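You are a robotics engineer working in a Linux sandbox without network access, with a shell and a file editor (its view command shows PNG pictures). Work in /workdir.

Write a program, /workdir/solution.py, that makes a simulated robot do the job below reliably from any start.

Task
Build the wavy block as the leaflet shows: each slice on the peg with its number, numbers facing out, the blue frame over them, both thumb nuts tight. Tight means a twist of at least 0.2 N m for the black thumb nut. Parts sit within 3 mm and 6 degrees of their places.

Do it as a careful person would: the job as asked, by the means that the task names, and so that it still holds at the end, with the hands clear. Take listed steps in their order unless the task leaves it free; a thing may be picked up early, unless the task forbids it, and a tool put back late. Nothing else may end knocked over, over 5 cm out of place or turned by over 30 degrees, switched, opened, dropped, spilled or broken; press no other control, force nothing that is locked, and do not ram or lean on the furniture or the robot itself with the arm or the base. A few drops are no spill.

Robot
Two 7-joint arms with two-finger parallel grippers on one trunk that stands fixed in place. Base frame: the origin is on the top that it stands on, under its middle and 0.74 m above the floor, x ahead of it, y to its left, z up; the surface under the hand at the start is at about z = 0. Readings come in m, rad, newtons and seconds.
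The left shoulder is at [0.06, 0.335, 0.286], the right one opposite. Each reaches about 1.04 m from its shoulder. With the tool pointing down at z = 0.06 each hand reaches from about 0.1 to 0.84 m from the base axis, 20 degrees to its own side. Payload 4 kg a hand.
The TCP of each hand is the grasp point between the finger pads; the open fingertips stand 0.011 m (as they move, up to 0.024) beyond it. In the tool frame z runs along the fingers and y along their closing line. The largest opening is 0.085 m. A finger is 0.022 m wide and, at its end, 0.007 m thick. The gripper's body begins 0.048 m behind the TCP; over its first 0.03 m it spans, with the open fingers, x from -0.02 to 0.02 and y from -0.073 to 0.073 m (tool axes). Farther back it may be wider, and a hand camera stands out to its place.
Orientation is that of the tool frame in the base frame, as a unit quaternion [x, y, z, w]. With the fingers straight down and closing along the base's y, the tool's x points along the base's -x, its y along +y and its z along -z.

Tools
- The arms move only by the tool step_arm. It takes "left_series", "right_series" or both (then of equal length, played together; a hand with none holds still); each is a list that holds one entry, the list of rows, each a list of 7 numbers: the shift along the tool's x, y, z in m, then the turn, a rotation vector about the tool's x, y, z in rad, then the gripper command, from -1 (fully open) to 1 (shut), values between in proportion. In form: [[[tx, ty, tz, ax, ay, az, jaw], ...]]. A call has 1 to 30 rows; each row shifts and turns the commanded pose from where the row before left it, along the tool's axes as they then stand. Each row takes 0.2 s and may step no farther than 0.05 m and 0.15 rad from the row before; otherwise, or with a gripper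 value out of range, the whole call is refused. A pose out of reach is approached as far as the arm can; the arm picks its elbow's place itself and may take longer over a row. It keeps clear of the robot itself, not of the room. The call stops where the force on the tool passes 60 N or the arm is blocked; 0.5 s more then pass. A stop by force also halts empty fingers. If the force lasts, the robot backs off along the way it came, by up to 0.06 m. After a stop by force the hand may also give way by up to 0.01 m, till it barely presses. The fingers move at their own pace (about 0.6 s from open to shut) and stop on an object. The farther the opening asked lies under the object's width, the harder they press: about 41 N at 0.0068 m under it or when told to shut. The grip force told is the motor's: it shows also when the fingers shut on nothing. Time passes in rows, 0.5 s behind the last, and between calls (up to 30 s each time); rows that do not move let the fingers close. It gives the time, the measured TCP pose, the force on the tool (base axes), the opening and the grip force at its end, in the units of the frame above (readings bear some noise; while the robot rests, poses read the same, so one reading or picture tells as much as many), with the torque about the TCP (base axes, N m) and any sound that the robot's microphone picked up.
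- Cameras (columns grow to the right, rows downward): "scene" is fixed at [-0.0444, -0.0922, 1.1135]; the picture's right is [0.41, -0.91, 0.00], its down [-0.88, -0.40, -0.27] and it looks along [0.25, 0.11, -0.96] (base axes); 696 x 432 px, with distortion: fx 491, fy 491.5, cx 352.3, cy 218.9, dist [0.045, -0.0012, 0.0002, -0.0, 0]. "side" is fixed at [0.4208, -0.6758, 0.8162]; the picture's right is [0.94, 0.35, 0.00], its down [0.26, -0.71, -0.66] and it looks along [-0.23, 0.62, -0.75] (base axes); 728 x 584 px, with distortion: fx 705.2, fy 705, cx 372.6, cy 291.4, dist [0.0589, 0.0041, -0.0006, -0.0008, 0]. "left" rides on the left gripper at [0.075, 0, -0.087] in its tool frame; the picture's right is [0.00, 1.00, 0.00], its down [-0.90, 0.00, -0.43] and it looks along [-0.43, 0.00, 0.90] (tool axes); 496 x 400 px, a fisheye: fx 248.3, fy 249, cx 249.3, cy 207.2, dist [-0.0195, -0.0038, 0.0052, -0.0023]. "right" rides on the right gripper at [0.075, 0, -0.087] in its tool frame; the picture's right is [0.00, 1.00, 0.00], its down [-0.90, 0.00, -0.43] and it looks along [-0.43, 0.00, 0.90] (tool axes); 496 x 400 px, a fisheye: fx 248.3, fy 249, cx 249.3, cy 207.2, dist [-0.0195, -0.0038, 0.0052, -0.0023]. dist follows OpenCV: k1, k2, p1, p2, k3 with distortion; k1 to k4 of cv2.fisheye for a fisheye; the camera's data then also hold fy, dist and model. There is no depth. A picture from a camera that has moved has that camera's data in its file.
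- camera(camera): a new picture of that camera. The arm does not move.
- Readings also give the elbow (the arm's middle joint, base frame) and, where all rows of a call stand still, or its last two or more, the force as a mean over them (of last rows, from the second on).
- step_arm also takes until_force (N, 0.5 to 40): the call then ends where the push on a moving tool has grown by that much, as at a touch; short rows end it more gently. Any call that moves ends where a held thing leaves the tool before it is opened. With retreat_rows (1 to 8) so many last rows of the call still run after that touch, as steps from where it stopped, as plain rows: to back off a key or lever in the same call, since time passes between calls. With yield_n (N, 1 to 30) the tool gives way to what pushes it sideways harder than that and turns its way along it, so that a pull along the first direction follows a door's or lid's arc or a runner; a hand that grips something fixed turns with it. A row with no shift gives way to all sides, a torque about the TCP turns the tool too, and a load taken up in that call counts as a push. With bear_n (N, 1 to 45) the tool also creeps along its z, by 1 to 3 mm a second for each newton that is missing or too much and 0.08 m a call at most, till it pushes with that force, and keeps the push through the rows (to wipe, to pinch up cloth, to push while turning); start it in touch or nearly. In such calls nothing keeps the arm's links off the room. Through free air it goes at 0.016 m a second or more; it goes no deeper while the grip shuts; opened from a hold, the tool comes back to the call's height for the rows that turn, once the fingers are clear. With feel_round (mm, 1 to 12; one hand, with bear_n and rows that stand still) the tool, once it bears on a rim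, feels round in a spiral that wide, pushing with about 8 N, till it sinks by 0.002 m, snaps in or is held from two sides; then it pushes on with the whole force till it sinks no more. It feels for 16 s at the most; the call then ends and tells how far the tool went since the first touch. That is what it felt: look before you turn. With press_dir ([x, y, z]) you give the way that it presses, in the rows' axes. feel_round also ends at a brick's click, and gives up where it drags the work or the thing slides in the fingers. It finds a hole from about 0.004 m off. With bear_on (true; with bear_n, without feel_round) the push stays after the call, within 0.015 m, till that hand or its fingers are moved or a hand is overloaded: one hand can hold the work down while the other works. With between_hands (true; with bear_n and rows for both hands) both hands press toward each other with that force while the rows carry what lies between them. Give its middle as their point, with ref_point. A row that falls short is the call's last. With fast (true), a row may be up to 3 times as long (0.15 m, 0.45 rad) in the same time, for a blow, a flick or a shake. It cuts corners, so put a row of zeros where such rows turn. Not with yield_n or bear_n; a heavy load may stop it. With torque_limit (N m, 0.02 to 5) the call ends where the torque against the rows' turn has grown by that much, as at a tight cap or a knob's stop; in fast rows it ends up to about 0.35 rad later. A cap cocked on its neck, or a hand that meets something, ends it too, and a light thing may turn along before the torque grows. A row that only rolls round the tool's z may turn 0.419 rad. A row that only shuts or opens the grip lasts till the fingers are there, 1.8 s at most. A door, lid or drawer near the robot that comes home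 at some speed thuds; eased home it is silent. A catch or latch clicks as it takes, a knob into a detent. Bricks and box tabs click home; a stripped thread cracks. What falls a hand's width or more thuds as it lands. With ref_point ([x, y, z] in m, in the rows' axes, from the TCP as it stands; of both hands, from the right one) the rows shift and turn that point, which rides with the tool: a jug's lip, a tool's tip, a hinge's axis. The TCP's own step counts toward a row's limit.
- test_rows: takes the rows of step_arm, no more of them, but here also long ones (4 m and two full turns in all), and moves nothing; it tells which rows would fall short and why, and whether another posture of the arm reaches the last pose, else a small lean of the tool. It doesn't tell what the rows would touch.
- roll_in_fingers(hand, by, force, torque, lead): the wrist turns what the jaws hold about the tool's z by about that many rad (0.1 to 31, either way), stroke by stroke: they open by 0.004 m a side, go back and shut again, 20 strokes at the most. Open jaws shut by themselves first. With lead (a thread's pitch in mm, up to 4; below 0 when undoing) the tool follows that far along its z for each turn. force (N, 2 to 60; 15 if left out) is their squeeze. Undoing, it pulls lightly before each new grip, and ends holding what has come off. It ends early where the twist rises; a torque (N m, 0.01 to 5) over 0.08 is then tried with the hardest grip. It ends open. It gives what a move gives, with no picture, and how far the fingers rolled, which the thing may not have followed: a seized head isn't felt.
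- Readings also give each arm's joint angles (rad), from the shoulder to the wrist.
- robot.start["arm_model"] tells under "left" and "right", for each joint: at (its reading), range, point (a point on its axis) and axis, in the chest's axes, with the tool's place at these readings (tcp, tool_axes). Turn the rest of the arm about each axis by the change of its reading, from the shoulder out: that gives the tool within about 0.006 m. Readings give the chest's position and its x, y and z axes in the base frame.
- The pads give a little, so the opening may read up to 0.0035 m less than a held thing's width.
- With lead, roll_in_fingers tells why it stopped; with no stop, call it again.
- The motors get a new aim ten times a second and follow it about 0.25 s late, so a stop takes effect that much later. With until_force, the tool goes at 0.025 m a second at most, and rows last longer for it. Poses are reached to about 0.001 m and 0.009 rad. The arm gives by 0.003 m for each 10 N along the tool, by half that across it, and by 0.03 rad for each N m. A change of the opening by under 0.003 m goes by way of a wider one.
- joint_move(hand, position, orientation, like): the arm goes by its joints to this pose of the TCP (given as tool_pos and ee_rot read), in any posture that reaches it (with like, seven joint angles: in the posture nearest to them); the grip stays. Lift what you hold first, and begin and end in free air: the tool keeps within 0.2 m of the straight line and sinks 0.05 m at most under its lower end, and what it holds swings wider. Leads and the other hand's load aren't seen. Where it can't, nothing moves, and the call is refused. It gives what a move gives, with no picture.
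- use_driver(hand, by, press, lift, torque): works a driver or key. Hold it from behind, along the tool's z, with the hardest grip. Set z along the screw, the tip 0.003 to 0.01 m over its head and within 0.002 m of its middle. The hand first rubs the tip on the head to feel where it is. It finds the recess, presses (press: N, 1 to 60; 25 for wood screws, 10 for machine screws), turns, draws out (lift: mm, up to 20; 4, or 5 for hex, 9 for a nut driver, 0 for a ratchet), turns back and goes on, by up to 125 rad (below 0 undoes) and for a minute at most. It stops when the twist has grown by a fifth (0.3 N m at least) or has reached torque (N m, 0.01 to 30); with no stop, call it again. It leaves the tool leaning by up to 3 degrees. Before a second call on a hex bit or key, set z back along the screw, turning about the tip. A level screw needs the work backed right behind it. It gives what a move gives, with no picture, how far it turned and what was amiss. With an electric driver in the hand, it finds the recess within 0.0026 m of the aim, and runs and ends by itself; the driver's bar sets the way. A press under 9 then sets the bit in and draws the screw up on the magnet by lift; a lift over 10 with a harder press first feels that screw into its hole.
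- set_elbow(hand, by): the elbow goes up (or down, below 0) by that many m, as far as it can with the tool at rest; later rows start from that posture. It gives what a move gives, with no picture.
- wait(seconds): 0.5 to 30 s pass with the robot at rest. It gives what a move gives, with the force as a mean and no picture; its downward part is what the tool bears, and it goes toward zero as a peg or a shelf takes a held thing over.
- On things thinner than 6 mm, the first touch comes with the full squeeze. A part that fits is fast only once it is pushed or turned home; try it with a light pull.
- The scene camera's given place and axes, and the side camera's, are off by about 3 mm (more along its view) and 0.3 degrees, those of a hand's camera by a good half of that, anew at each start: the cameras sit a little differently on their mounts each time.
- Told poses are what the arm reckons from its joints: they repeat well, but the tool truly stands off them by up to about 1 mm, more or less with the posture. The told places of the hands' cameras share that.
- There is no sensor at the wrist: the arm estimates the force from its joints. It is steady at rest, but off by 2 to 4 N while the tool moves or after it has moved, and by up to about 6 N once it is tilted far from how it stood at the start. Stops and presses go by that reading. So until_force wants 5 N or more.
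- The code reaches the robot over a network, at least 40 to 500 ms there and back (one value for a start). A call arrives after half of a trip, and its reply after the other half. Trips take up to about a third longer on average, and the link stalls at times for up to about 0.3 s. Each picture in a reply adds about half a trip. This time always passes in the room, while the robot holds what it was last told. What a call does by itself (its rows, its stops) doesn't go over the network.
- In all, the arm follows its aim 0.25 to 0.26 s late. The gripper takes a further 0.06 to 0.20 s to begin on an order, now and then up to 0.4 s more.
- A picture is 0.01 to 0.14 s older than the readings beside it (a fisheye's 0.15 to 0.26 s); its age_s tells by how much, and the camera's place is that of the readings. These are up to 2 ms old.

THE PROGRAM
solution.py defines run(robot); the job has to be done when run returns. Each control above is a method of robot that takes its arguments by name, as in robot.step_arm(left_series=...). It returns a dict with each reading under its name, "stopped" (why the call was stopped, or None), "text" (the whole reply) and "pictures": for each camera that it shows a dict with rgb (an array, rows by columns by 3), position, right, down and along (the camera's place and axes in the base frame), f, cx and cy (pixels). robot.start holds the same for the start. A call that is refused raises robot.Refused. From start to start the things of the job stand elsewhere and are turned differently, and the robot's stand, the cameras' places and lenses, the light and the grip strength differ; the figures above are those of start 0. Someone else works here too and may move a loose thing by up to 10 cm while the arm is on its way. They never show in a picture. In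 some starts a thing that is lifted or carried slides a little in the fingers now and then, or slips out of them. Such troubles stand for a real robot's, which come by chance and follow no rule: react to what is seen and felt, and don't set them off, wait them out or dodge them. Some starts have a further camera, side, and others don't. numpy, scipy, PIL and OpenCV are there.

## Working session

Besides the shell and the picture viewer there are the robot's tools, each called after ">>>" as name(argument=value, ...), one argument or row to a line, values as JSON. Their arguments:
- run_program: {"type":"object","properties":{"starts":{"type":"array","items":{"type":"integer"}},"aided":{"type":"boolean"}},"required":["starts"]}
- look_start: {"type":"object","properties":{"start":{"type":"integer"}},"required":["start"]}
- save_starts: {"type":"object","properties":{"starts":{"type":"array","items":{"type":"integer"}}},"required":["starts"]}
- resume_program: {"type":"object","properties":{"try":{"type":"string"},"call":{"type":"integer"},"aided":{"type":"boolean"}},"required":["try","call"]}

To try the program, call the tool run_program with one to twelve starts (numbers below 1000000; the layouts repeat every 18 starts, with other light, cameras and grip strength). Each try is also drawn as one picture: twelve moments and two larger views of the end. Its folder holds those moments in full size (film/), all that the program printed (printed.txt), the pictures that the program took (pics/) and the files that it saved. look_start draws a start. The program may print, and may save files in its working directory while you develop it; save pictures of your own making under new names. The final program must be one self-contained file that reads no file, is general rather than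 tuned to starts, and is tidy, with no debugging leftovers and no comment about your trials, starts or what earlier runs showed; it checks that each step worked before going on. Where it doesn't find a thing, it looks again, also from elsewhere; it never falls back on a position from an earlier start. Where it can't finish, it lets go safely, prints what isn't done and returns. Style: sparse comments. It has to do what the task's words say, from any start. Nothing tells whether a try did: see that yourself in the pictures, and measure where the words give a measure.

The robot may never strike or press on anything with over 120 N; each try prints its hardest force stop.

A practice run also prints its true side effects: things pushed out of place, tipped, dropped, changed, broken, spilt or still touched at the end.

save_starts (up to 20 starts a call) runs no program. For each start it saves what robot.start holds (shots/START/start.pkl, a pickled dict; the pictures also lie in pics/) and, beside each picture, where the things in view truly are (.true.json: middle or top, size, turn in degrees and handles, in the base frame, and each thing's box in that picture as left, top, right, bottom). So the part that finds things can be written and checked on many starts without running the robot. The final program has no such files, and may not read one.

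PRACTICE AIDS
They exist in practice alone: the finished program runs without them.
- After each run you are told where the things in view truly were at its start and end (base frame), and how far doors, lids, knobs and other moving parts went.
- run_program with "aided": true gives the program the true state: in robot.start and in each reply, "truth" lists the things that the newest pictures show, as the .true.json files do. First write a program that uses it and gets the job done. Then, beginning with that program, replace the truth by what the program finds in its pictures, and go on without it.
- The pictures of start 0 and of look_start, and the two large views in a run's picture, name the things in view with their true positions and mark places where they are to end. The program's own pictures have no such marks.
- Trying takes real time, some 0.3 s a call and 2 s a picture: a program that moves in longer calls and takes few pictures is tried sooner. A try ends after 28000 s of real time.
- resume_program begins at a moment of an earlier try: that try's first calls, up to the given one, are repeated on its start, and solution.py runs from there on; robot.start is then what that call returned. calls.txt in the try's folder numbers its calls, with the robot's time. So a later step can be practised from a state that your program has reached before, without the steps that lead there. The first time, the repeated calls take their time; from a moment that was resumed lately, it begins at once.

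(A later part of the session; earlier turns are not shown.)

```bash
cd /workdir; cat src/a_core.py src/b_arm.py
```

```text
import collections
import functools
import itertools
import re

import cv2
import numpy as np
from scipy import ndimage
from scipy.optimize import linear_sum_assignment
from scipy.spatial.transform import Rotation

HANDS = ("left", "right")
X, Y, Z = np.eye(3)
MM = 1e-3


def other_hand(hand):
    return HANDS[hand == "left"]


# ---------------------------------------------------------------- rigid motions

def turn(vector):
    return Rotation.from_rotvec(vector).as_matrix()


def pose(position=(0, 0, 0), axes=None):
    T = np.eye(4)
    T[:3, 3] = position
    if axes is not None:
        T[:3, :3] = axes
    return T


def twist(six):
    return pose(six[:3], turn(six[3:]))


def untwist(T):
    return np.r_[T[:3, 3], Rotation.from_matrix(T[:3, :3]).as_rotvec()]


def inv(T):
    return pose(-T[:3, :3].T @ T[:3, 3], T[:3, :3].T)


def apply(T, points):
    return np.asarray(points, float) @ T[:3, :3].T + T[:3, 3]


def flat(x, y, yaw, z=0.0):
    return pose((x, y, z), turn(Z * yaw))


def yaw_of(T):
    return float(np.arctan2(T[1, 0], T[0, 0]))


def raised(T, height):
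    return pose(Z * height) @ T


def gap(A, B):
    six = untwist(inv(A) @ B)
    return np.linalg.norm(six[:3]), np.linalg.norm(six[3:])


def level(T):
    return abs(T[2, 2]) > 0.95


def upright(T):
    return T[2, 2] > 0.995


def within(points, bounds):
    return ((points[..., :2] > bounds[0]) & (points[..., :2] < bounds[1])).all(-1)


def wrap(angle):
    return (angle + np.pi) % (2 * np.pi) - np.pi


def unit(v):
    return v / (np.linalg.norm(v, axis=-1, keepdims=True) + 1e-12)


def tool_down(position, yaw):
    """The tool pointing down, with its x (the camera's side) toward yaw."""
    return pose(position, turn(Z * yaw) @ np.diag([1.0, -1.0, -1.0]))


HALF_TURN = flat(0, 0, np.pi)


# ---------------------------------------------------------------- cameras

class View:
    def __init__(self, picture):
        self.rgb = np.ascontiguousarray(picture["rgb"], np.uint8)
        self.height, self.width = self.rgb.shape[:2]
        axes = np.c_[picture["right"], picture["down"], picture["along"]]
        self.told = pose(picture["position"], Rotation.from_matrix(axes).as_matrix())
        self.T = self.told
        self.focal = np.array([picture["f"], picture.get("fy", picture["f"])], float)
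        self.centre = np.array([picture["cx"], picture["cy"]], float)
        self.dist = np.r_[np.ravel(picture.get("dist", [])), np.zeros(5)][:5]
        self.fisheye = picture.get("model") == "fisheye"

    @property
    def eye(self):
        return self.T[:3, 3]

    def bend(self, angle):
        k, a2 = self.dist, angle * angle
        return angle * (1 + a2 * (k[0] + a2 * (k[1] + a2 * (k[2] + a2 * k[3]))))

    def lens(self, c):
        if self.fisheye:
            r = np.hypot(c[..., 0], c[..., 1]) + 1e-12
            angle = np.minimum(np.arctan2(r, c[..., 2]), 1.45)
            xy = c[..., :2] * (self.bend(angle) / r)[..., None]
        else:
            k1, k2, p1, p2, k3 = self.dist
            x, y = np.moveaxis(np.clip(c[..., :2] / np.maximum(c[..., 2:], 1e-3), -2, 2), -1, 0)
            r2 = x * x + y * y
            scale = 1 + r2 * (k1 + r2 * (k2 + r2 * k3))
            xy = np.stack([x * scale + 2 * p1 * x * y + p2 * (r2 + 2 * x * x),
                           y * scale + p1 * (r2 + 2 * y * y) + 2 * p2 * x * y], -1)
        return xy * self.focal + self.centre

    def project(self, points):
        return self.lens((np.asarray(points, float) - self.eye) @ self.T[:3, :3])

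    def rays(self, pixels):
        pixels = np.asarray(pixels, float)
        xy = (pixels - self.centre) / self.focal
        if self.fisheye:
            r = np.linalg.norm(xy, axis=-1, keepdims=True) + 1e-12
            angle = r.copy()
            for _ in range(6):
                angle = np.minimum(angle + r - self.bend(angle), 1.45)
            c = np.concatenate([xy / r * np.sin(angle), np.cos(angle)], -1)
        else:
            c = np.concatenate([xy, np.ones_like(xy[..., :1])], -1)
            for _ in range(8):
                c[..., :2] += (pixels - self.lens(c)) / self.focal
        return unit(c) @ self.T[:3, :3].T

    def on_level(self, pixels, height):
        d = self.rays(pixels)
        return self.eye + d * ((height - self.eye[2]) / np.minimum(d[..., 2:], -1e-3))
# ---------------------------------------------------------------- arms

CAMERA_IN_TOOL = pose((0.075, 0, -0.0876), Rotation.from_matrix(
    np.c_[[0, 1, 0], [-0.903, 0, -0.4296], [-0.4296, 0, 0.903]]).as_matrix())
WIDEST = 0.085


def finger_reach(opening):
    """How far the fingertips stand beyond the TCP."""
    return np.sqrt(0.0571 ** 2 - (opening / 2 - 0.0049) ** 2) - 0.032


def hand_balls(opening):
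    """The hand as rows of x, y, z, radius in the tool frame."""
    tip, half = finger_reach(opening), opening / 2
    balls = [(0, 0, -0.068, 0.021), (0, 0, -0.112, 0.044), (0, 0, -0.165, 0.042), (0, 0, -0.215, 0.04),
             (0, 0, -0.262, 0.042), (0.081, 0, -0.099, 0.025), (0.055, 0, -0.16, 0.024)]
    for s in (-1, 1):
        for x in (-0.0075, 0, 0.0075):
            balls += [(x, s * (half + 0.0037), tip - 0.004, 0.004), (x, s * (half + 0.0045), tip - 0.011, 0.0045)]
        for x in (-0.005, 0.005):
            balls += [(x, s * (half + 0.007), tip - 0.021, 0.007), (x, s * (half + 0.009), tip - 0.032, 0.009)]
        balls += [(0, s * (half + 0.014), tip - 0.047, 0.016), (0, s * (0.6 * half + 0.029), -0.066, 0.02),
                  (0, s * 0.025, -0.069, 0.021), (0, s * 0.045, -0.092, 0.024), (0.052, s * 0.03, -0.16, 0.022),
                  (0, s * 0.015, -0.31, 0.047)]
    return np.array(balls)


def spin(axis, angles):
    K = np.cross(np.eye(3), axis)
    angles = np.asarray(angles)[..., None, None]
    return np.eye(3) + np.sin(angles) * K + (1 - np.cos(angles)) * (K @ K)


class Arm:
    def __init__(self, model, chest):
        points, axes = np.array(model["point"], float), unit(np.array(model["axis"], float))
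        tool = pose(model["tcp"], np.array(model["tool_axes"]).T)
        for i, angle in enumerate(model["at"]):
            back = pose(points[i]) @ pose(axes=turn(-axes[i] * angle)) @ pose(-points[i])
            points[i + 1:], axes[i + 1:] = apply(back, points[i + 1:]), axes[i + 1:] @ back[:3, :3].T
            tool = back @ tool
        self.points, self.axes = points + chest, np.round(axes)
        self.signs = self.axes.sum(1)
        self.tool = pose(tool[:3, 3] + chest, np.round(tool[:3, :3]))
        self.range = np.array(model["range"], float)
        self.shoulder = self.points[1]
        self.upper = self.points[3, 2] - self.points[1, 2]
        self.fore = self.points[5, 2] - self.points[3, 2]
        self.wrist = self.tool[2, 3] - self.points[5, 2]

    def forward(self, q):
        """Tool poses and the places of the joints for rows of joint angles."""
        q = np.atleast_2d(q)
        R, t = np.tile(np.eye(3), (len(q), 1, 1)), np.zeros((len(q), 3))
        joints = []
        for i, point in enumerate(self.points):
            joints.append(R @ point + t)
            R = R @ spin(self.axes[i], q[:, i])
            t = joints[-1] - R @ point
        T = np.tile(np.eye(4), (len(q), 1, 1))
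        T[:, :3, :3], T[:, :3, 3] = R @ self.tool[:3, :3], R @ self.tool[:3, 3] + t
        return T, np.stack(joints, 1)

    def inverse(self, T, swivel=0.0, flip=False):
        """Elbow-up joint angles for rows of tool poses, and how far each is inside the arm's limits."""
        T = np.reshape(T, (-1, 4, 4))
        wrist = T[:, :3, 3] - T[:, :3, 2] * self.wrist
        aim, q = wrist - self.shoulder, np.zeros((len(T), 7))
        q[:, 2] = swivel * self.signs[2]
        for _ in range(4):
            bend = ((aim ** 2).sum(1) - self.upper ** 2 - self.fore ** 2) / (2 * self.upper * self.fore)
            q[:, 3] = np.arccos(np.clip(bend, -1, 1))
            out = self.fore * np.sin(q[:, 3])
            vx, vy, vz = out * np.cos(q[:, 2]), out * np.sin(q[:, 2]), self.upper + self.fore * np.cos(q[:, 3])
            slope = np.arccos(np.clip(aim[:, 2] / np.hypot(vx, vz), -1, 1))
            q[:, 1] = slope - np.arctan2(vx, vz)
            q[:, 0] = wrap(np.arctan2(aim[:, 1], aim[:, 0]) - np.arctan2(vy, np.hypot(vx, vz) * np.sin(slope)))
            reached, joints = self.forward(q * self.signs)
            miss = wrist - joints[:, 5]
            aim = aim + miss
        W = self.tool[:3, :3] @ reached[:, :3, :3].transpose(0, 2, 1) @ T[:, :3, :3] @ self.tool[:3, :3].T
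        side = np.where(flip, -1.0, 1.0)
        q[:, 5] = side * np.arccos(np.clip(W[:, 2, 2], -1, 1))
        q[:, 4] = np.arctan2(side * W[:, 1, 2], side * W[:, 0, 2])
        q[:, 6] = np.arctan2(side * W[:, 2, 1], -side * W[:, 2, 0])
        q = q * self.signs
        return q, np.where(np.linalg.norm(miss, axis=1) < 0.001, self.slack(q), -1.0)

    def slack(self, q):
        room = np.minimum(q - self.range[:, 0], self.range[:, 1] - q)
        return np.minimum(room.min(-1), q[..., 3] - 0.3)

    def balls(self, q, opening, load=None):
        """Centres and radii of balls that cover the forearm, the hand and its load; the upper arm's come first."""
        T, joints = self.forward(q)
        part = np.linspace(0, 1, 8)[:, None]
        upper = joints[:, 1:2] * (1 - part) + joints[:, 3:4] * part
        fore = joints[:, 3:4] * (1 - part[1:]) + joints[:, 5:6] * part[1:]
        hand = hand_balls(opening) if load is None else np.r_[hand_balls(opening), load]
        centres = hand[:, :3] @ T[:, :3, :3].transpose(0, 2, 1) + T[:, None, :3, 3]
        return np.concatenate([upper, fore, centres], 1), np.r_[np.full(8, 0.058), np.full(7, 0.05), hand[:, 3]]


UPPER_BALLS, ARM_BALLS = 8, 15


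# ---------------------------------------------------------------- distances

def box_distance(points, T, boxes):
    local = (points - T[:3, 3]) @ T[:3, :3]
    out = np.abs(local[..., None, :] - boxes.mean(1)) - (boxes[:, 1] - boxes[:, 0]) / 2
    return (np.linalg.norm(np.maximum(out, 0), axis=-1) + np.minimum(out.max(-1), 0)).min(-1)


def rod_distance(points, a, b, radius):
    way = np.subtract(b, a)
    part = np.clip((points - a) @ way / (way @ way), 0, 1)
    return np.linalg.norm(points - a - part[..., None] * way, axis=-1) - radius


def ball_distance(points, centres, radii):
    squares = (points ** 2).sum(-1)[..., None] - 2 * points @ np.swapaxes(centres, -1, -2)
    return (np.sqrt(np.maximum(squares + (centres ** 2).sum(-1)[..., None, :], 0)) - radii).min(-1)


MAST_FOOT = np.array([[(-0.115, -0.03, 0.06), (0.078, 0.03, 0.108)]])
ROBOT_RODS = [((0, 0, -0.01), (0, 0, 0.03), 0.05), ((0, 0, 0.1), (-0.15, 0, 1.0), 0.022),
              ((0.06, 0.33, 0), (0.06, 0.33, 0.286), 0.05), ((0.06, -0.33, 0), (0.06, -0.33, 0.286), 0.05)]


def stand_distance(points):
    return np.min([box_distance(points, np.eye(4), MAST_FOOT)] + [rod_distance(points, *rod) for rod in ROBOT_RODS], axis=0)
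```

```bash
cd /workdir; cat src/c_shapes.py src/d_fit.py
```

```text
# ---------------------------------------------------------------- the parts, in mm in their own frames

PITCH, STUD, STUD_TOP, PEG_TOP, FOOT, PLATE_TOP = 18.6, 114.1, 30.0, 8.4, 8.0, 11.5
FRAME_HEIGHT, NUT_HEIGHT, NUT_RADIUS, NUT_HOLE, NUT_BOSS, BOSS_RADIUS = 13.6, 15.0, 12.8, 3.3, 5.0, 7.0
# Height of each slice's top at its left edge, middle and right edge: on the numbered end, then on the far end.
SLICE_TOPS = {1: ((50.2, 45.5, 41.7), (47.0, 43.1, 40.9)), 2: ((41.5, 40.4, 41.9), (41.0, 41.7, 44.8)),
              3: ((42.2, 46.6, 52.0), (45.0, 50.3, 57.0)), 4: ((52.5, 58.0, 62.0), (57.8, 64.2, 68.3)),
              5: ((62.2, 63.6, 62.5), (68.4, 69.7, 68.1)), 6: ((62.3, 59.2, 55.1), (67.9, 63.6, 58.1)),
              7: ((54.8, 51.2, 49.4), (57.6, 52.6, 48.9)), 8: ((49.3, 50.0, 53.3), (48.6, 47.6, 49.7))}


class Shape:
    """Points along a part's edges, with the faces that meet there, and the boxes that make up its bulk."""

    def __init__(self, colour, margin, anchor):
        """The search for it steps by the margin and starts from the anchor, a point that shows its colour."""
        self.colour, self.margin, self.anchor = colour, margin * MM, np.array(anchor) * MM
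        self.rows, self.boxes = [], []

    def curve(self, points, face_a, face_b, weight=1.0, polarity=0, outer=True):
        points = np.asarray(points, float)
        count = len(points) - 1
        faces = [np.broadcast_to(unit(np.asarray(f, float)), (count, 3)) for f in (face_a, face_b)]
        self.rows.append(np.c_[(points[1:] + points[:-1]) / 2 * MM, unit(np.diff(points, axis=0)), *faces,
                               np.tile([weight, polarity, outer], (count, 1))])

    def line(self, a, b, face_a, face_b, count, **how):
        self.curve(np.linspace(a, b, count + 3)[1:-1], face_a, face_b, **how)

    def ring(self, centre, radius, face, outward=1, count=20, **how):
        angle = np.linspace(0, 2 * np.pi, count + 1)
        spokes = np.c_[np.cos(angle), np.sin(angle), 0 * angle]
        side = unit(spokes[1:] + spokes[:-1])
        self.curve(centre + radius / np.cos(np.pi / count) * spokes, face if face is not None else side,
                   outward * side, **how)

    def outline(self, low, high, z, face, counts, outward=1, sides=range(4), **how):
        corners = [(low[0], low[1], z), (high[0], low[1], z), (high[0], high[1], z), (low[0], high[1], z)]
        for i in sides:
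            side = outward * (-Y, X, Y, -X)[i]
            self.line(corners[i], corners[(i + 1) % 4], side if face is None else face, side, counts[i % 2], **how)

    def solid(self, low, high):
        self.boxes.append((np.array(low) * MM, np.array(high) * MM))

    def done(self, hull=None, skin=None):
        """The hull's few boxes cover the part roughly, the skin's closely."""
        rows = np.concatenate(self.rows)
        self.points, self.along, self.face_a, self.face_b = (rows[:, i:i + 3] for i in (0, 3, 6, 9))
        self.weight, self.polarity, outer = rows[:, 12], rows[:, 13], np.flatnonzero(rows[:, 14])
        self.outer = outer[np.unique(np.linspace(0, len(outer) - 1, 56).astype(int))]
        self.boxes = np.array(self.boxes)
        self.hull = self.boxes if hull is None else np.array(hull) * MM
        self.skin = self.hull if skin is None else np.array(skin) * MM
        self.low, self.high = self.hull[:, 0].min(0), self.hull[:, 1].max(0)
        self.middle, self.radius = (self.low + self.high) / 2, np.linalg.norm(self.high - self.low) / 2
        balls = []
        for low, high in self.hull:
            cell = (high - low) / np.ceil((high - low) / 0.0185)
            centres = itertools.product(*(np.arange(a + c / 2, b, c) for a, b, c in zip(low, high, cell)))
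            balls += [(*centre, 0.42 * np.linalg.norm(cell)) for centre in centres]
        self.balls = np.array(balls)
        return self


def plate_shape():
    """Origin in the middle of the top, x toward peg 8, the labels on the side of -y."""
    s = Shape("dark", 11, (0, -20, 0))
    s.outline((-155.1, -60.1), (155.1, 60.1), 0, Z, (40, 16), weight=0.5)
    s.outline((-155.1, -60.1), (155.1, 60.1), -10.6, None, (30, 12), weight=0.25)
    s.solid((-155, -60, -PLATE_TOP), (155, 60, 0))
    for x in (np.arange(8) - 3.5) * PITCH:
        for sides, weight in (((0, 2), 1.0), ((1, 3), 0.5)):
            s.outline((x - 7.45, -56.55), (x + 7.45, -41.5), 0.8, Z, (4, 3), sides=sides, weight=weight,
                      polarity=1, outer=False)
        s.outline((x - 3.5, 1.4), (x + 3.5, 14.6), PEG_TOP, Z, (2, 4), weight=0.4, outer=False)
        s.solid((x - 3.5, 1.4, 0), (x + 3.5, 14.6, PEG_TOP))
    for x in (-STUD, STUD):
        s.ring((x, 0, 7.75), 8.9, Z, outer=False)
        s.solid((x - 3, -3, 0), (x + 3, 3, STUD_TOP))
        s.solid((x - 6.3, -6.3, 0), (x + 6.3, 6.3, 7.7))
    return s.done()


def labels_shape():
    s = Shape("pale", 4, (0, -49, 0))
    s.outline((-73, -57), (73, -41), 0.8, Z, (8, 2))
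    s.solid((-73, -57, 0), (73, -41, 1))
    return s.done()


def frame_shape():
    s = Shape("blue", 4, (0, 32, 7))
    for z, face, weight in ((FRAME_HEIGHT, Z, 1.0), (0.3, -Z, 0.5)):
        s.outline((-85.1, -37.8), (85.1, 37.8), z, face, (30, 0), sides=(0, 2), weight=weight)
        s.outline((-75.6, -27.2), (75.6, 27.2), z, face, (26, 10), outward=-1, weight=weight)
        for k in (-1, 1):
            s.line((k * 130, -16, z), (k * 130, 16, z), face, k * X, 8, weight=weight)
            s.ring((k * STUD, 0, z), 3.6, face, outward=-1, count=12, weight=float(z > 1), outer=False)
            for j in (-1, 1):
                s.line((k * 85.1, j * 16, z), (k * 85.1, j * 37.8, z), face, k * X, 5, weight=weight)
                s.line((k * 85.1, j * 16, z), (k * 130, j * 16, z), face, j * Y, 8, weight=weight)
    for k in (-1, 1):
        for a, b in (((-85.1, k * 27.2), (85.1, k * 37.8)), ((k * 75.6, -37.8), (k * 85.1, 37.8)),
                     ((k * 84, -16), (k * 130, 16))):
            s.solid((*np.minimum(a, b), 0.3), (*np.maximum(a, b), FRAME_HEIGHT))
    return s.done()


def nut_shape():
    s = Shape("dull", 3, (0, 0, 10))
    s.ring((0, 0, NUT_HEIGHT), NUT_RADIUS - 0.2, Z, count=36)
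    s.ring((0, 0, NUT_HEIGHT), NUT_HOLE, Z, outward=-1, count=12, outer=False)
    s.ring((0, 0, NUT_BOSS), NUT_RADIUS - 0.2, -Z, count=36, weight=0.5)
    s.ring((0, 0, 0), BOSS_RADIUS, -Z, outer=False)
    s.ring((0, 0, 0), NUT_HOLE - 0.3, -Z, outward=-1, count=12, outer=False)
    s.solid((-5, -5, 0), (5, 5, NUT_BOSS))
    for a, b in ((11.4, 4.7), (8.7, 8.7), (4.7, 11.4)):
        s.solid((-a, -b, NUT_BOSS), (a, b, NUT_HEIGHT))
    return s.done([((-12.5, -12.5, 0), (12.5, 12.5, NUT_HEIGHT))])


def slice_shape(number):
    """Origin in the middle of the bottom, x toward the next slice, the number on the side of -y."""
    s = Shape("pale", 4, (0, 0, 25))
    x = np.linspace(-9, 9, 8)
    curves = [np.polyfit([-9, 0, 9], heights, 2) for heights in SLICE_TOPS[number]]
    tops = {-1: np.polyval(curves[0], x), 1: np.polyval(curves[1], x)}
    rise = (tops[1] - tops[-1]) / 52
    for j in (-1, 1):
        slope = np.diff(tops[j]) / np.diff(x)
        s.curve(np.c_[x, np.full(8, j * 26), tops[j]], np.c_[-slope, -rise[1:], np.ones(7)], j * Y)
        for k, end in ((-1, 0), (1, -1)):
            s.line((k * 9, j * 26, FOOT), (k * 9, j * 26, tops[j][end]), k * X, j * Y, 12)
            s.line((k * 9, j * 34.1, 0), (k * 9, j * 34.1, FOOT), k * X, j * Y, 2)
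            for z, face in ((FOOT - 0.3, Z), (0, -Z)):
                s.line((k * 9, j * 26, z), (k * 9, j * 34.1, z), face, k * X, 2)
        for z, face in ((FOOT - 0.3, Z), (0, -Z)):
            s.line((-9, j * 34.1, z), (9, j * 34.1, z), face, j * Y, 5)
    for k, end in ((-1, 0), (1, -1)):
        slope = np.diff(tops[-1] + tops[1])[end] / np.diff(x)[end] / 2
        s.line((k * 9, -26, tops[-1][end]), (k * 9, 26, tops[1][end]), (-slope, -rise[end], 1), k * X, 14)
        s.line((k * 9, -26, 0), (k * 9, 26, 0), -Z, k * X, 16)
    feet = (-9, -34.1, 0), (9, 34.1, FOOT - 0.3)
    s.solid(*feet)
    for a, b in ((0, 2), (2, 5), (5, 7)):
        s.solid((x[a], -26, 0), (x[b], 26, min(tops[-1][a:b + 1].min(), tops[1][a:b + 1].min())))

    def top(x, y):
        return np.c_[x, y, np.polyval(curves[0], x) * (26 - y) / 52 + np.polyval(curves[1], x) * (26 + y) / 52] * MM

    x = np.linspace(-6.5, 6.5, 9)
    s.red_line = top(x, 15.1 * np.sin(2 * np.pi * (x + (number - 4.5) * PITCH) / 56.1 + 0.6))
    s.roof = top(*np.array(list(itertools.product((-5, 0, 5), np.linspace(-22, 22, 9)))).T)
    columns = [((a, b, 0), (a + 3, b + 13, top(a + np.array([0, 0, 3, 3]), b + np.array([0, 13, 0, 13]))[:, 2].max() / MM))
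               for a, b in itertools.product(range(-9, 9, 3), range(-26, 26, 13))]
    return s.done([feet, ((-9, -26, 0), (9, 26, np.max(SLICE_TOPS[number])))], [feet, *columns])


def leaflet_shape():
    """Origin in the middle of the board's lower edge, y up along its face."""
    s = Shape("pale", 12, (0, 20, 0))
    s.outline((-210, 0), (210, 297), 0, Z, (24, 20), sides=(0, 1, 3))
    s.solid((-210, 0, -4), (210, 297, 0))
    return s.done()


PLATE, LABELS, FRAME, NUT, LEAFLET = plate_shape(), labels_shape(), frame_shape(), nut_shape(), leaflet_shape()
SLICES = {number: slice_shape(number) for number in SLICE_TOPS}
LEAFLET_LEAN = pose((0, 0, 0.002), turn(X * 1.09))
# ---------------------------------------------------------------- fitting a part's edges to pictures

GAMMA = 2.2


def behind_boxes(eye, points, boxes, grow, beyond=False):
    """Whether the sight line from the eye to each point, or on beyond it, passes through one of the boxes."""
    way = (points - eye)[:, None, None]
    hits = (np.stack([boxes[:, 0] - grow, boxes[:, 1] + grow], 1) - eye) / np.where(np.abs(way) < 1e-9, 1e-9, way)
    enter, leave = hits.min(2).max(-1), hits.max(2).min(-1)
    return ((enter < leave) & (leave > 0) & ((enter < 1) | beyond)).any(1)


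def behind_balls(eye, points, balls):
    way = points - eye
    length = np.linalg.norm(way, axis=1, keepdims=True)
    to_ball = balls[:, :3] - eye
    ahead = (way / length) @ to_ball.T
    along = np.clip(ahead, 0, length)
    return ((to_ball ** 2).sum(1) - 2 * along * ahead + along ** 2 < balls[:, 3] ** 2).any(1)


def ramp(value, low, high):
    return np.clip((value - low) / (high - low), 0, 1)


def colour_maps(rgb):
    """How much each pixel looks like each kind of thing, judged against the green table."""
    red, green, blue = np.moveaxis(np.log(cv2.GaussianBlur(rgb.astype(np.float32), (0, 0), 0.7) + 8), 2, 0)
    tones = np.stack([green - (red + blue) / 2, blue - red, (red + green + blue) / 3])
    table = (tones[0] > 0.12) & (tones[2] > 3.7)
    usual = np.median(tones[:, table], axis=1) if table.sum() > 2000 else np.array([0.19, 0.05, 4.6])
    greenness, blueness, light = tones - usual.astype(np.float32)[:, None, None]
    maps = {"blue": ramp(blueness, 0.2, 0.35), "red": red - green}
    greenness += 0.5 * np.minimum(blueness, 0) + 0.12 * np.clip(light, 0, 0.25)
    maps["table"] = ramp(greenness, -0.095, -0.055) * (1 - maps["blue"]) * (blueness > -0.3)
    maps["other"] = other = (1 - maps["table"]) * (1 - maps["blue"])
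    maps["pale"], maps["dark"] = other * ramp(light, -0.95, -0.7), other * ramp(-light, 0.1, 0.35)
    maps["dull"], maps["wood"] = other * ramp(-light, -0.1, 0.1), other * ramp(light - 4 * blueness, 0, 0.25)
    return maps


def box_rim(boxes):
    """Points along the twelve edges of each box."""
    steps = np.array([p for p in itertools.product(np.linspace(0, 1, 5), repeat=3) if np.isin(p, (0, 1)).sum() > 1])
    return boxes[:, :1] + steps * (boxes[:, 1:] - boxes[:, :1])


class Picture(View):
    def __init__(self, picture, balls, hand=None):
        super().__init__(picture)
        self.hand, self.tool = hand, self.told @ inv(CAMERA_IN_TOOL)
        self.balls = balls[np.linalg.norm(balls[:, :3] - self.eye, axis=1) > balls[:, 3] + 0.002]
        self.light = cv2.GaussianBlur((self.rgb.astype(np.float32) / 255) ** GAMMA, (0, 0), 0.6)
        self.colours = colour_maps(self.rgb)

    def pixel_size(self, point):
        return np.linalg.norm(point - self.eye) / self.focal[0]

    def cover(self, area, rims):
        for rim in rims:
            if (unit(rim - self.eye) @ self.T[:3, 2]).max() > 0.5:
                cv2.fillConvexPoly(area, cv2.convexHull(np.round(self.project(rim)).astype(np.int32)), 0)
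        return area

    def past_robot(self):
        area = np.zeros((self.height, self.width), np.uint8)
        area[3:-3, 3:-3] = 1
        if self.fisheye:
            area &= cv2.circle(0 * area, tuple(self.centre.astype(int).tolist()), int(self.focal[0] * 0.97), 1, -1)
        way = self.balls[:, :3] - self.eye
        far, radius = np.linalg.norm(way, axis=1), self.balls[:, 3]
        across = unit(np.cross(way, (0.1, 0.7, 0.7)))
        angle = np.linspace(0, 2 * np.pi, 12, endpoint=False)[:, None, None]
        spokes = np.cos(angle) * across + np.sin(angle) * np.cross(unit(way), across)
        rims = self.balls[:, :3] + spokes * (radius * far / np.sqrt(far ** 2 - radius ** 2))[:, None]
        return self.cover(area, rims.swapaxes(0, 1))

    def open_area(self, others=()):
        """1 where neither the robot nor one of the other things stands in the picture."""
        area = self.past_robot.copy()
        for shape, T in others:
            grow = 0.001 + self.pixel_size(T[:3, 3]) * (1.5 if self.hand else 3)
            self.cover(area, apply(T, box_rim(shape.hull + [[-grow], [grow]])))
        return area

    def sample(self, image, points):
        uv = np.clip(np.round(self.project(points)), 0, [self.width - 1, self.height - 1]).astype(int)
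        return image[uv[..., 1], uv[..., 0]]

    def shows(self, points, others=()):
        uv = self.project(points)
        ahead = unit(points - self.eye) @ self.T[:3, 2]
        seen = (uv > 4).all(1) & (uv < [self.width - 5, self.height - 5]).all(1) & (ahead > 0.56)
        seen &= ~behind_balls(self.eye, points, self.balls)
        for shape, T in others:
            back = inv(T)
            seen &= ~behind_boxes(apply(back, self.eye), apply(back, points), shape.hull, 0.001)
        return seen

    def edges(self, shape, T, reach, others=()):
        """Looks across each visible edge point of the shape for the nearest strong step in the picture."""
        eye = apply(inv(T), self.eye)
        sight = unit(eye - shape.points)
        a, b = (sight * shape.face_a).sum(1), (sight * shape.face_b).sum(1)
        seen = (np.maximum(a, b) > 0.08) & ~behind_boxes(eye, shape.points, shape.boxes, -0.0004)
        seen &= self.shows(apply(T, shape.points), others)
        index = np.flatnonzero(seen & (shape.weight > 0))
        points = shape.points[index]
        if not len(index):
            return Edges(self, index, points, *np.zeros((2, 0, 2)), *np.zeros((3, 0)))
        uv = self.project(apply(T, points))
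        along = unit(self.project(apply(T, points + 1e-4 * shape.along[index])) - uv)
        normal = np.c_[along[:, 1], -along[:, 0]]
        steps = np.arange(-reach - 1.5, reach + 1.6, 0.5)
        profile = 0
        for side in (-1.0, 0.0, 1.0):
            at = (uv[:, None] + steps[:, None] * normal[:, None] + side * along[:, None]).astype(np.float32)
            profile = profile + cv2.remap(self.light, at[..., 0], at[..., 1], cv2.INTER_CUBIC,
                                          borderMode=cv2.BORDER_REPLICATE) / 3
        slope, steps = (profile[:, 3:] - profile[:, :-3]) / 1.5, (steps[3:] + steps[:-3]) / 2
        mean = (profile[:, 3:] + profile[:, :-3]) / 2 + 0.1 ** GAMMA
        grey = slope.mean(2)
        tint = slope - mean * (grey / mean.mean(2))[..., None]
        strength = np.sqrt(grey ** 2 + 4 * (tint ** 2).sum(2))
        strength[grey * shape.polarity[index, None] < 0] = 0
        gain = 180 / GAMMA * np.maximum(mean.mean(2), 1e-3) ** (0.5 / GAMMA - 1)
        middle = strength[:, 1:-1]
        peaks = (middle >= strength[:, :-2]) & (middle > strength[:, 2:])
        liking = peaks * np.sqrt(np.minimum(middle * gain[:, 1:-1], 40)) * np.exp(-0.5 * (steps[1:-1] / (0.7 * reach)) ** 2)
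        best, row = liking.argmax(1), np.arange(len(index))
        before, at, after = (strength[row, best + i] for i in range(3))
        offset = steps[best + 1] + 0.25 * (before - after) / np.minimum(before - 2 * at + after, -1e-9)
        found = np.clip((at * gain[row, best + 1] - 2.0) / 6, 0, 1) * (liking[row, best] > 0)
        offset = np.where(found > 0, offset, 0)
        return Edges(self, index, points, normal, uv + offset[:, None] * normal, found, shape.weight[index], offset)


class Edges:
    def __init__(self, picture, index, points, normal, pixels, found, weight, offset):
        self.picture, self.index, self.points, self.normal, self.pixels = picture, index, points, normal, pixels
        self.found, self.weight, self.offset = found, weight, offset

    def miss(self, T):
        return ((self.picture.project(apply(T, self.points)) - self.pixels) * self.normal).sum(1)


def descend(residuals, weights, tolerance, start, spread, rounds=2):
    """Robust Gauss-Newton steps; each unknown is drawn toward zero with the given spread."""
    x = start
    for _ in range(rounds):
        r = residuals(x)
        J = np.array([(residuals(x + step) - r) / 1e-5 for step in 1e-5 * np.eye(len(x))])
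        w = weights / (1 + (r / tolerance) ** 2) ** 2
        x = x - np.linalg.solve((J * w) @ J.T + np.diag(spread ** -2.0), (J * w) @ r + x / spread ** 2)
    return x


def support(edges, T):
    """The share of the visible edge points that lie on an edge of the picture, and how many there are."""
    weight = sum(e.weight.sum() for e in edges)
    hits = sum((e.weight * e.found * np.exp(-(e.miss(T) / 0.9) ** 2)).sum() for e in edges)
    return hits / (weight + 3), weight


ON_TABLE = np.array([0.02, 0.02, 0.0006, 0.006, 0.006, 0.3])
ANYHOW = np.array([0.01, 0.01, 0.01, 0.2, 0.2, 0.2])


def fit(shape, T, pictures, spread, reaches=(5, 3, 2, 1.5), others=(), axes=None):
    """The pose near T at which the shape's edges lie best on the pictures, with its support."""
    anchor = pose(apply(T, shape.middle), axes)
    local, x = inv(anchor) @ T, np.zeros(6)
    for reach in reaches:
        edges = [p.edges(shape, T, reach, others) for p in pictures]

        def residuals(y):
            moved = anchor @ twist(y) @ local
            return np.concatenate([e.miss(moved) for e in edges])

        x = descend(residuals, np.concatenate([e.found * e.weight for e in edges]), 0.4 * reach, x, spread)
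        T = anchor @ twist(x) @ local
    return T, *support(edges, T)


def fit_mount(T, pictures, others):
    """The plate's pose and the hand camera's true seat on its mount, from pictures taken at several turns."""
    x, start = np.zeros(12), T
    spread = np.array([0.01, 0.01, 0.0002, 0.001, 0.001, 0.05, 0.002, 0.002, 0.002, 0.002, 0.002, 0.002])

    def place(y):
        for p in pictures:
            p.T = p.told @ twist(y[6:])
        return start @ twist(y[:6])

    for reach in (7, 5, 3, 2, 1.5, 1.5):
        edges = [p.edges(PLATE, place(x), reach, others) for p in pictures]

        def residuals(y):
            moved = place(y)
            return np.concatenate([e.miss(moved) for e in edges])

        x = descend(residuals, np.concatenate([e.found * e.weight for e in edges]), 0.4 * reach, x, spread)
    return place(x), twist(x[6:]), support(edges, place(x))[0]
```

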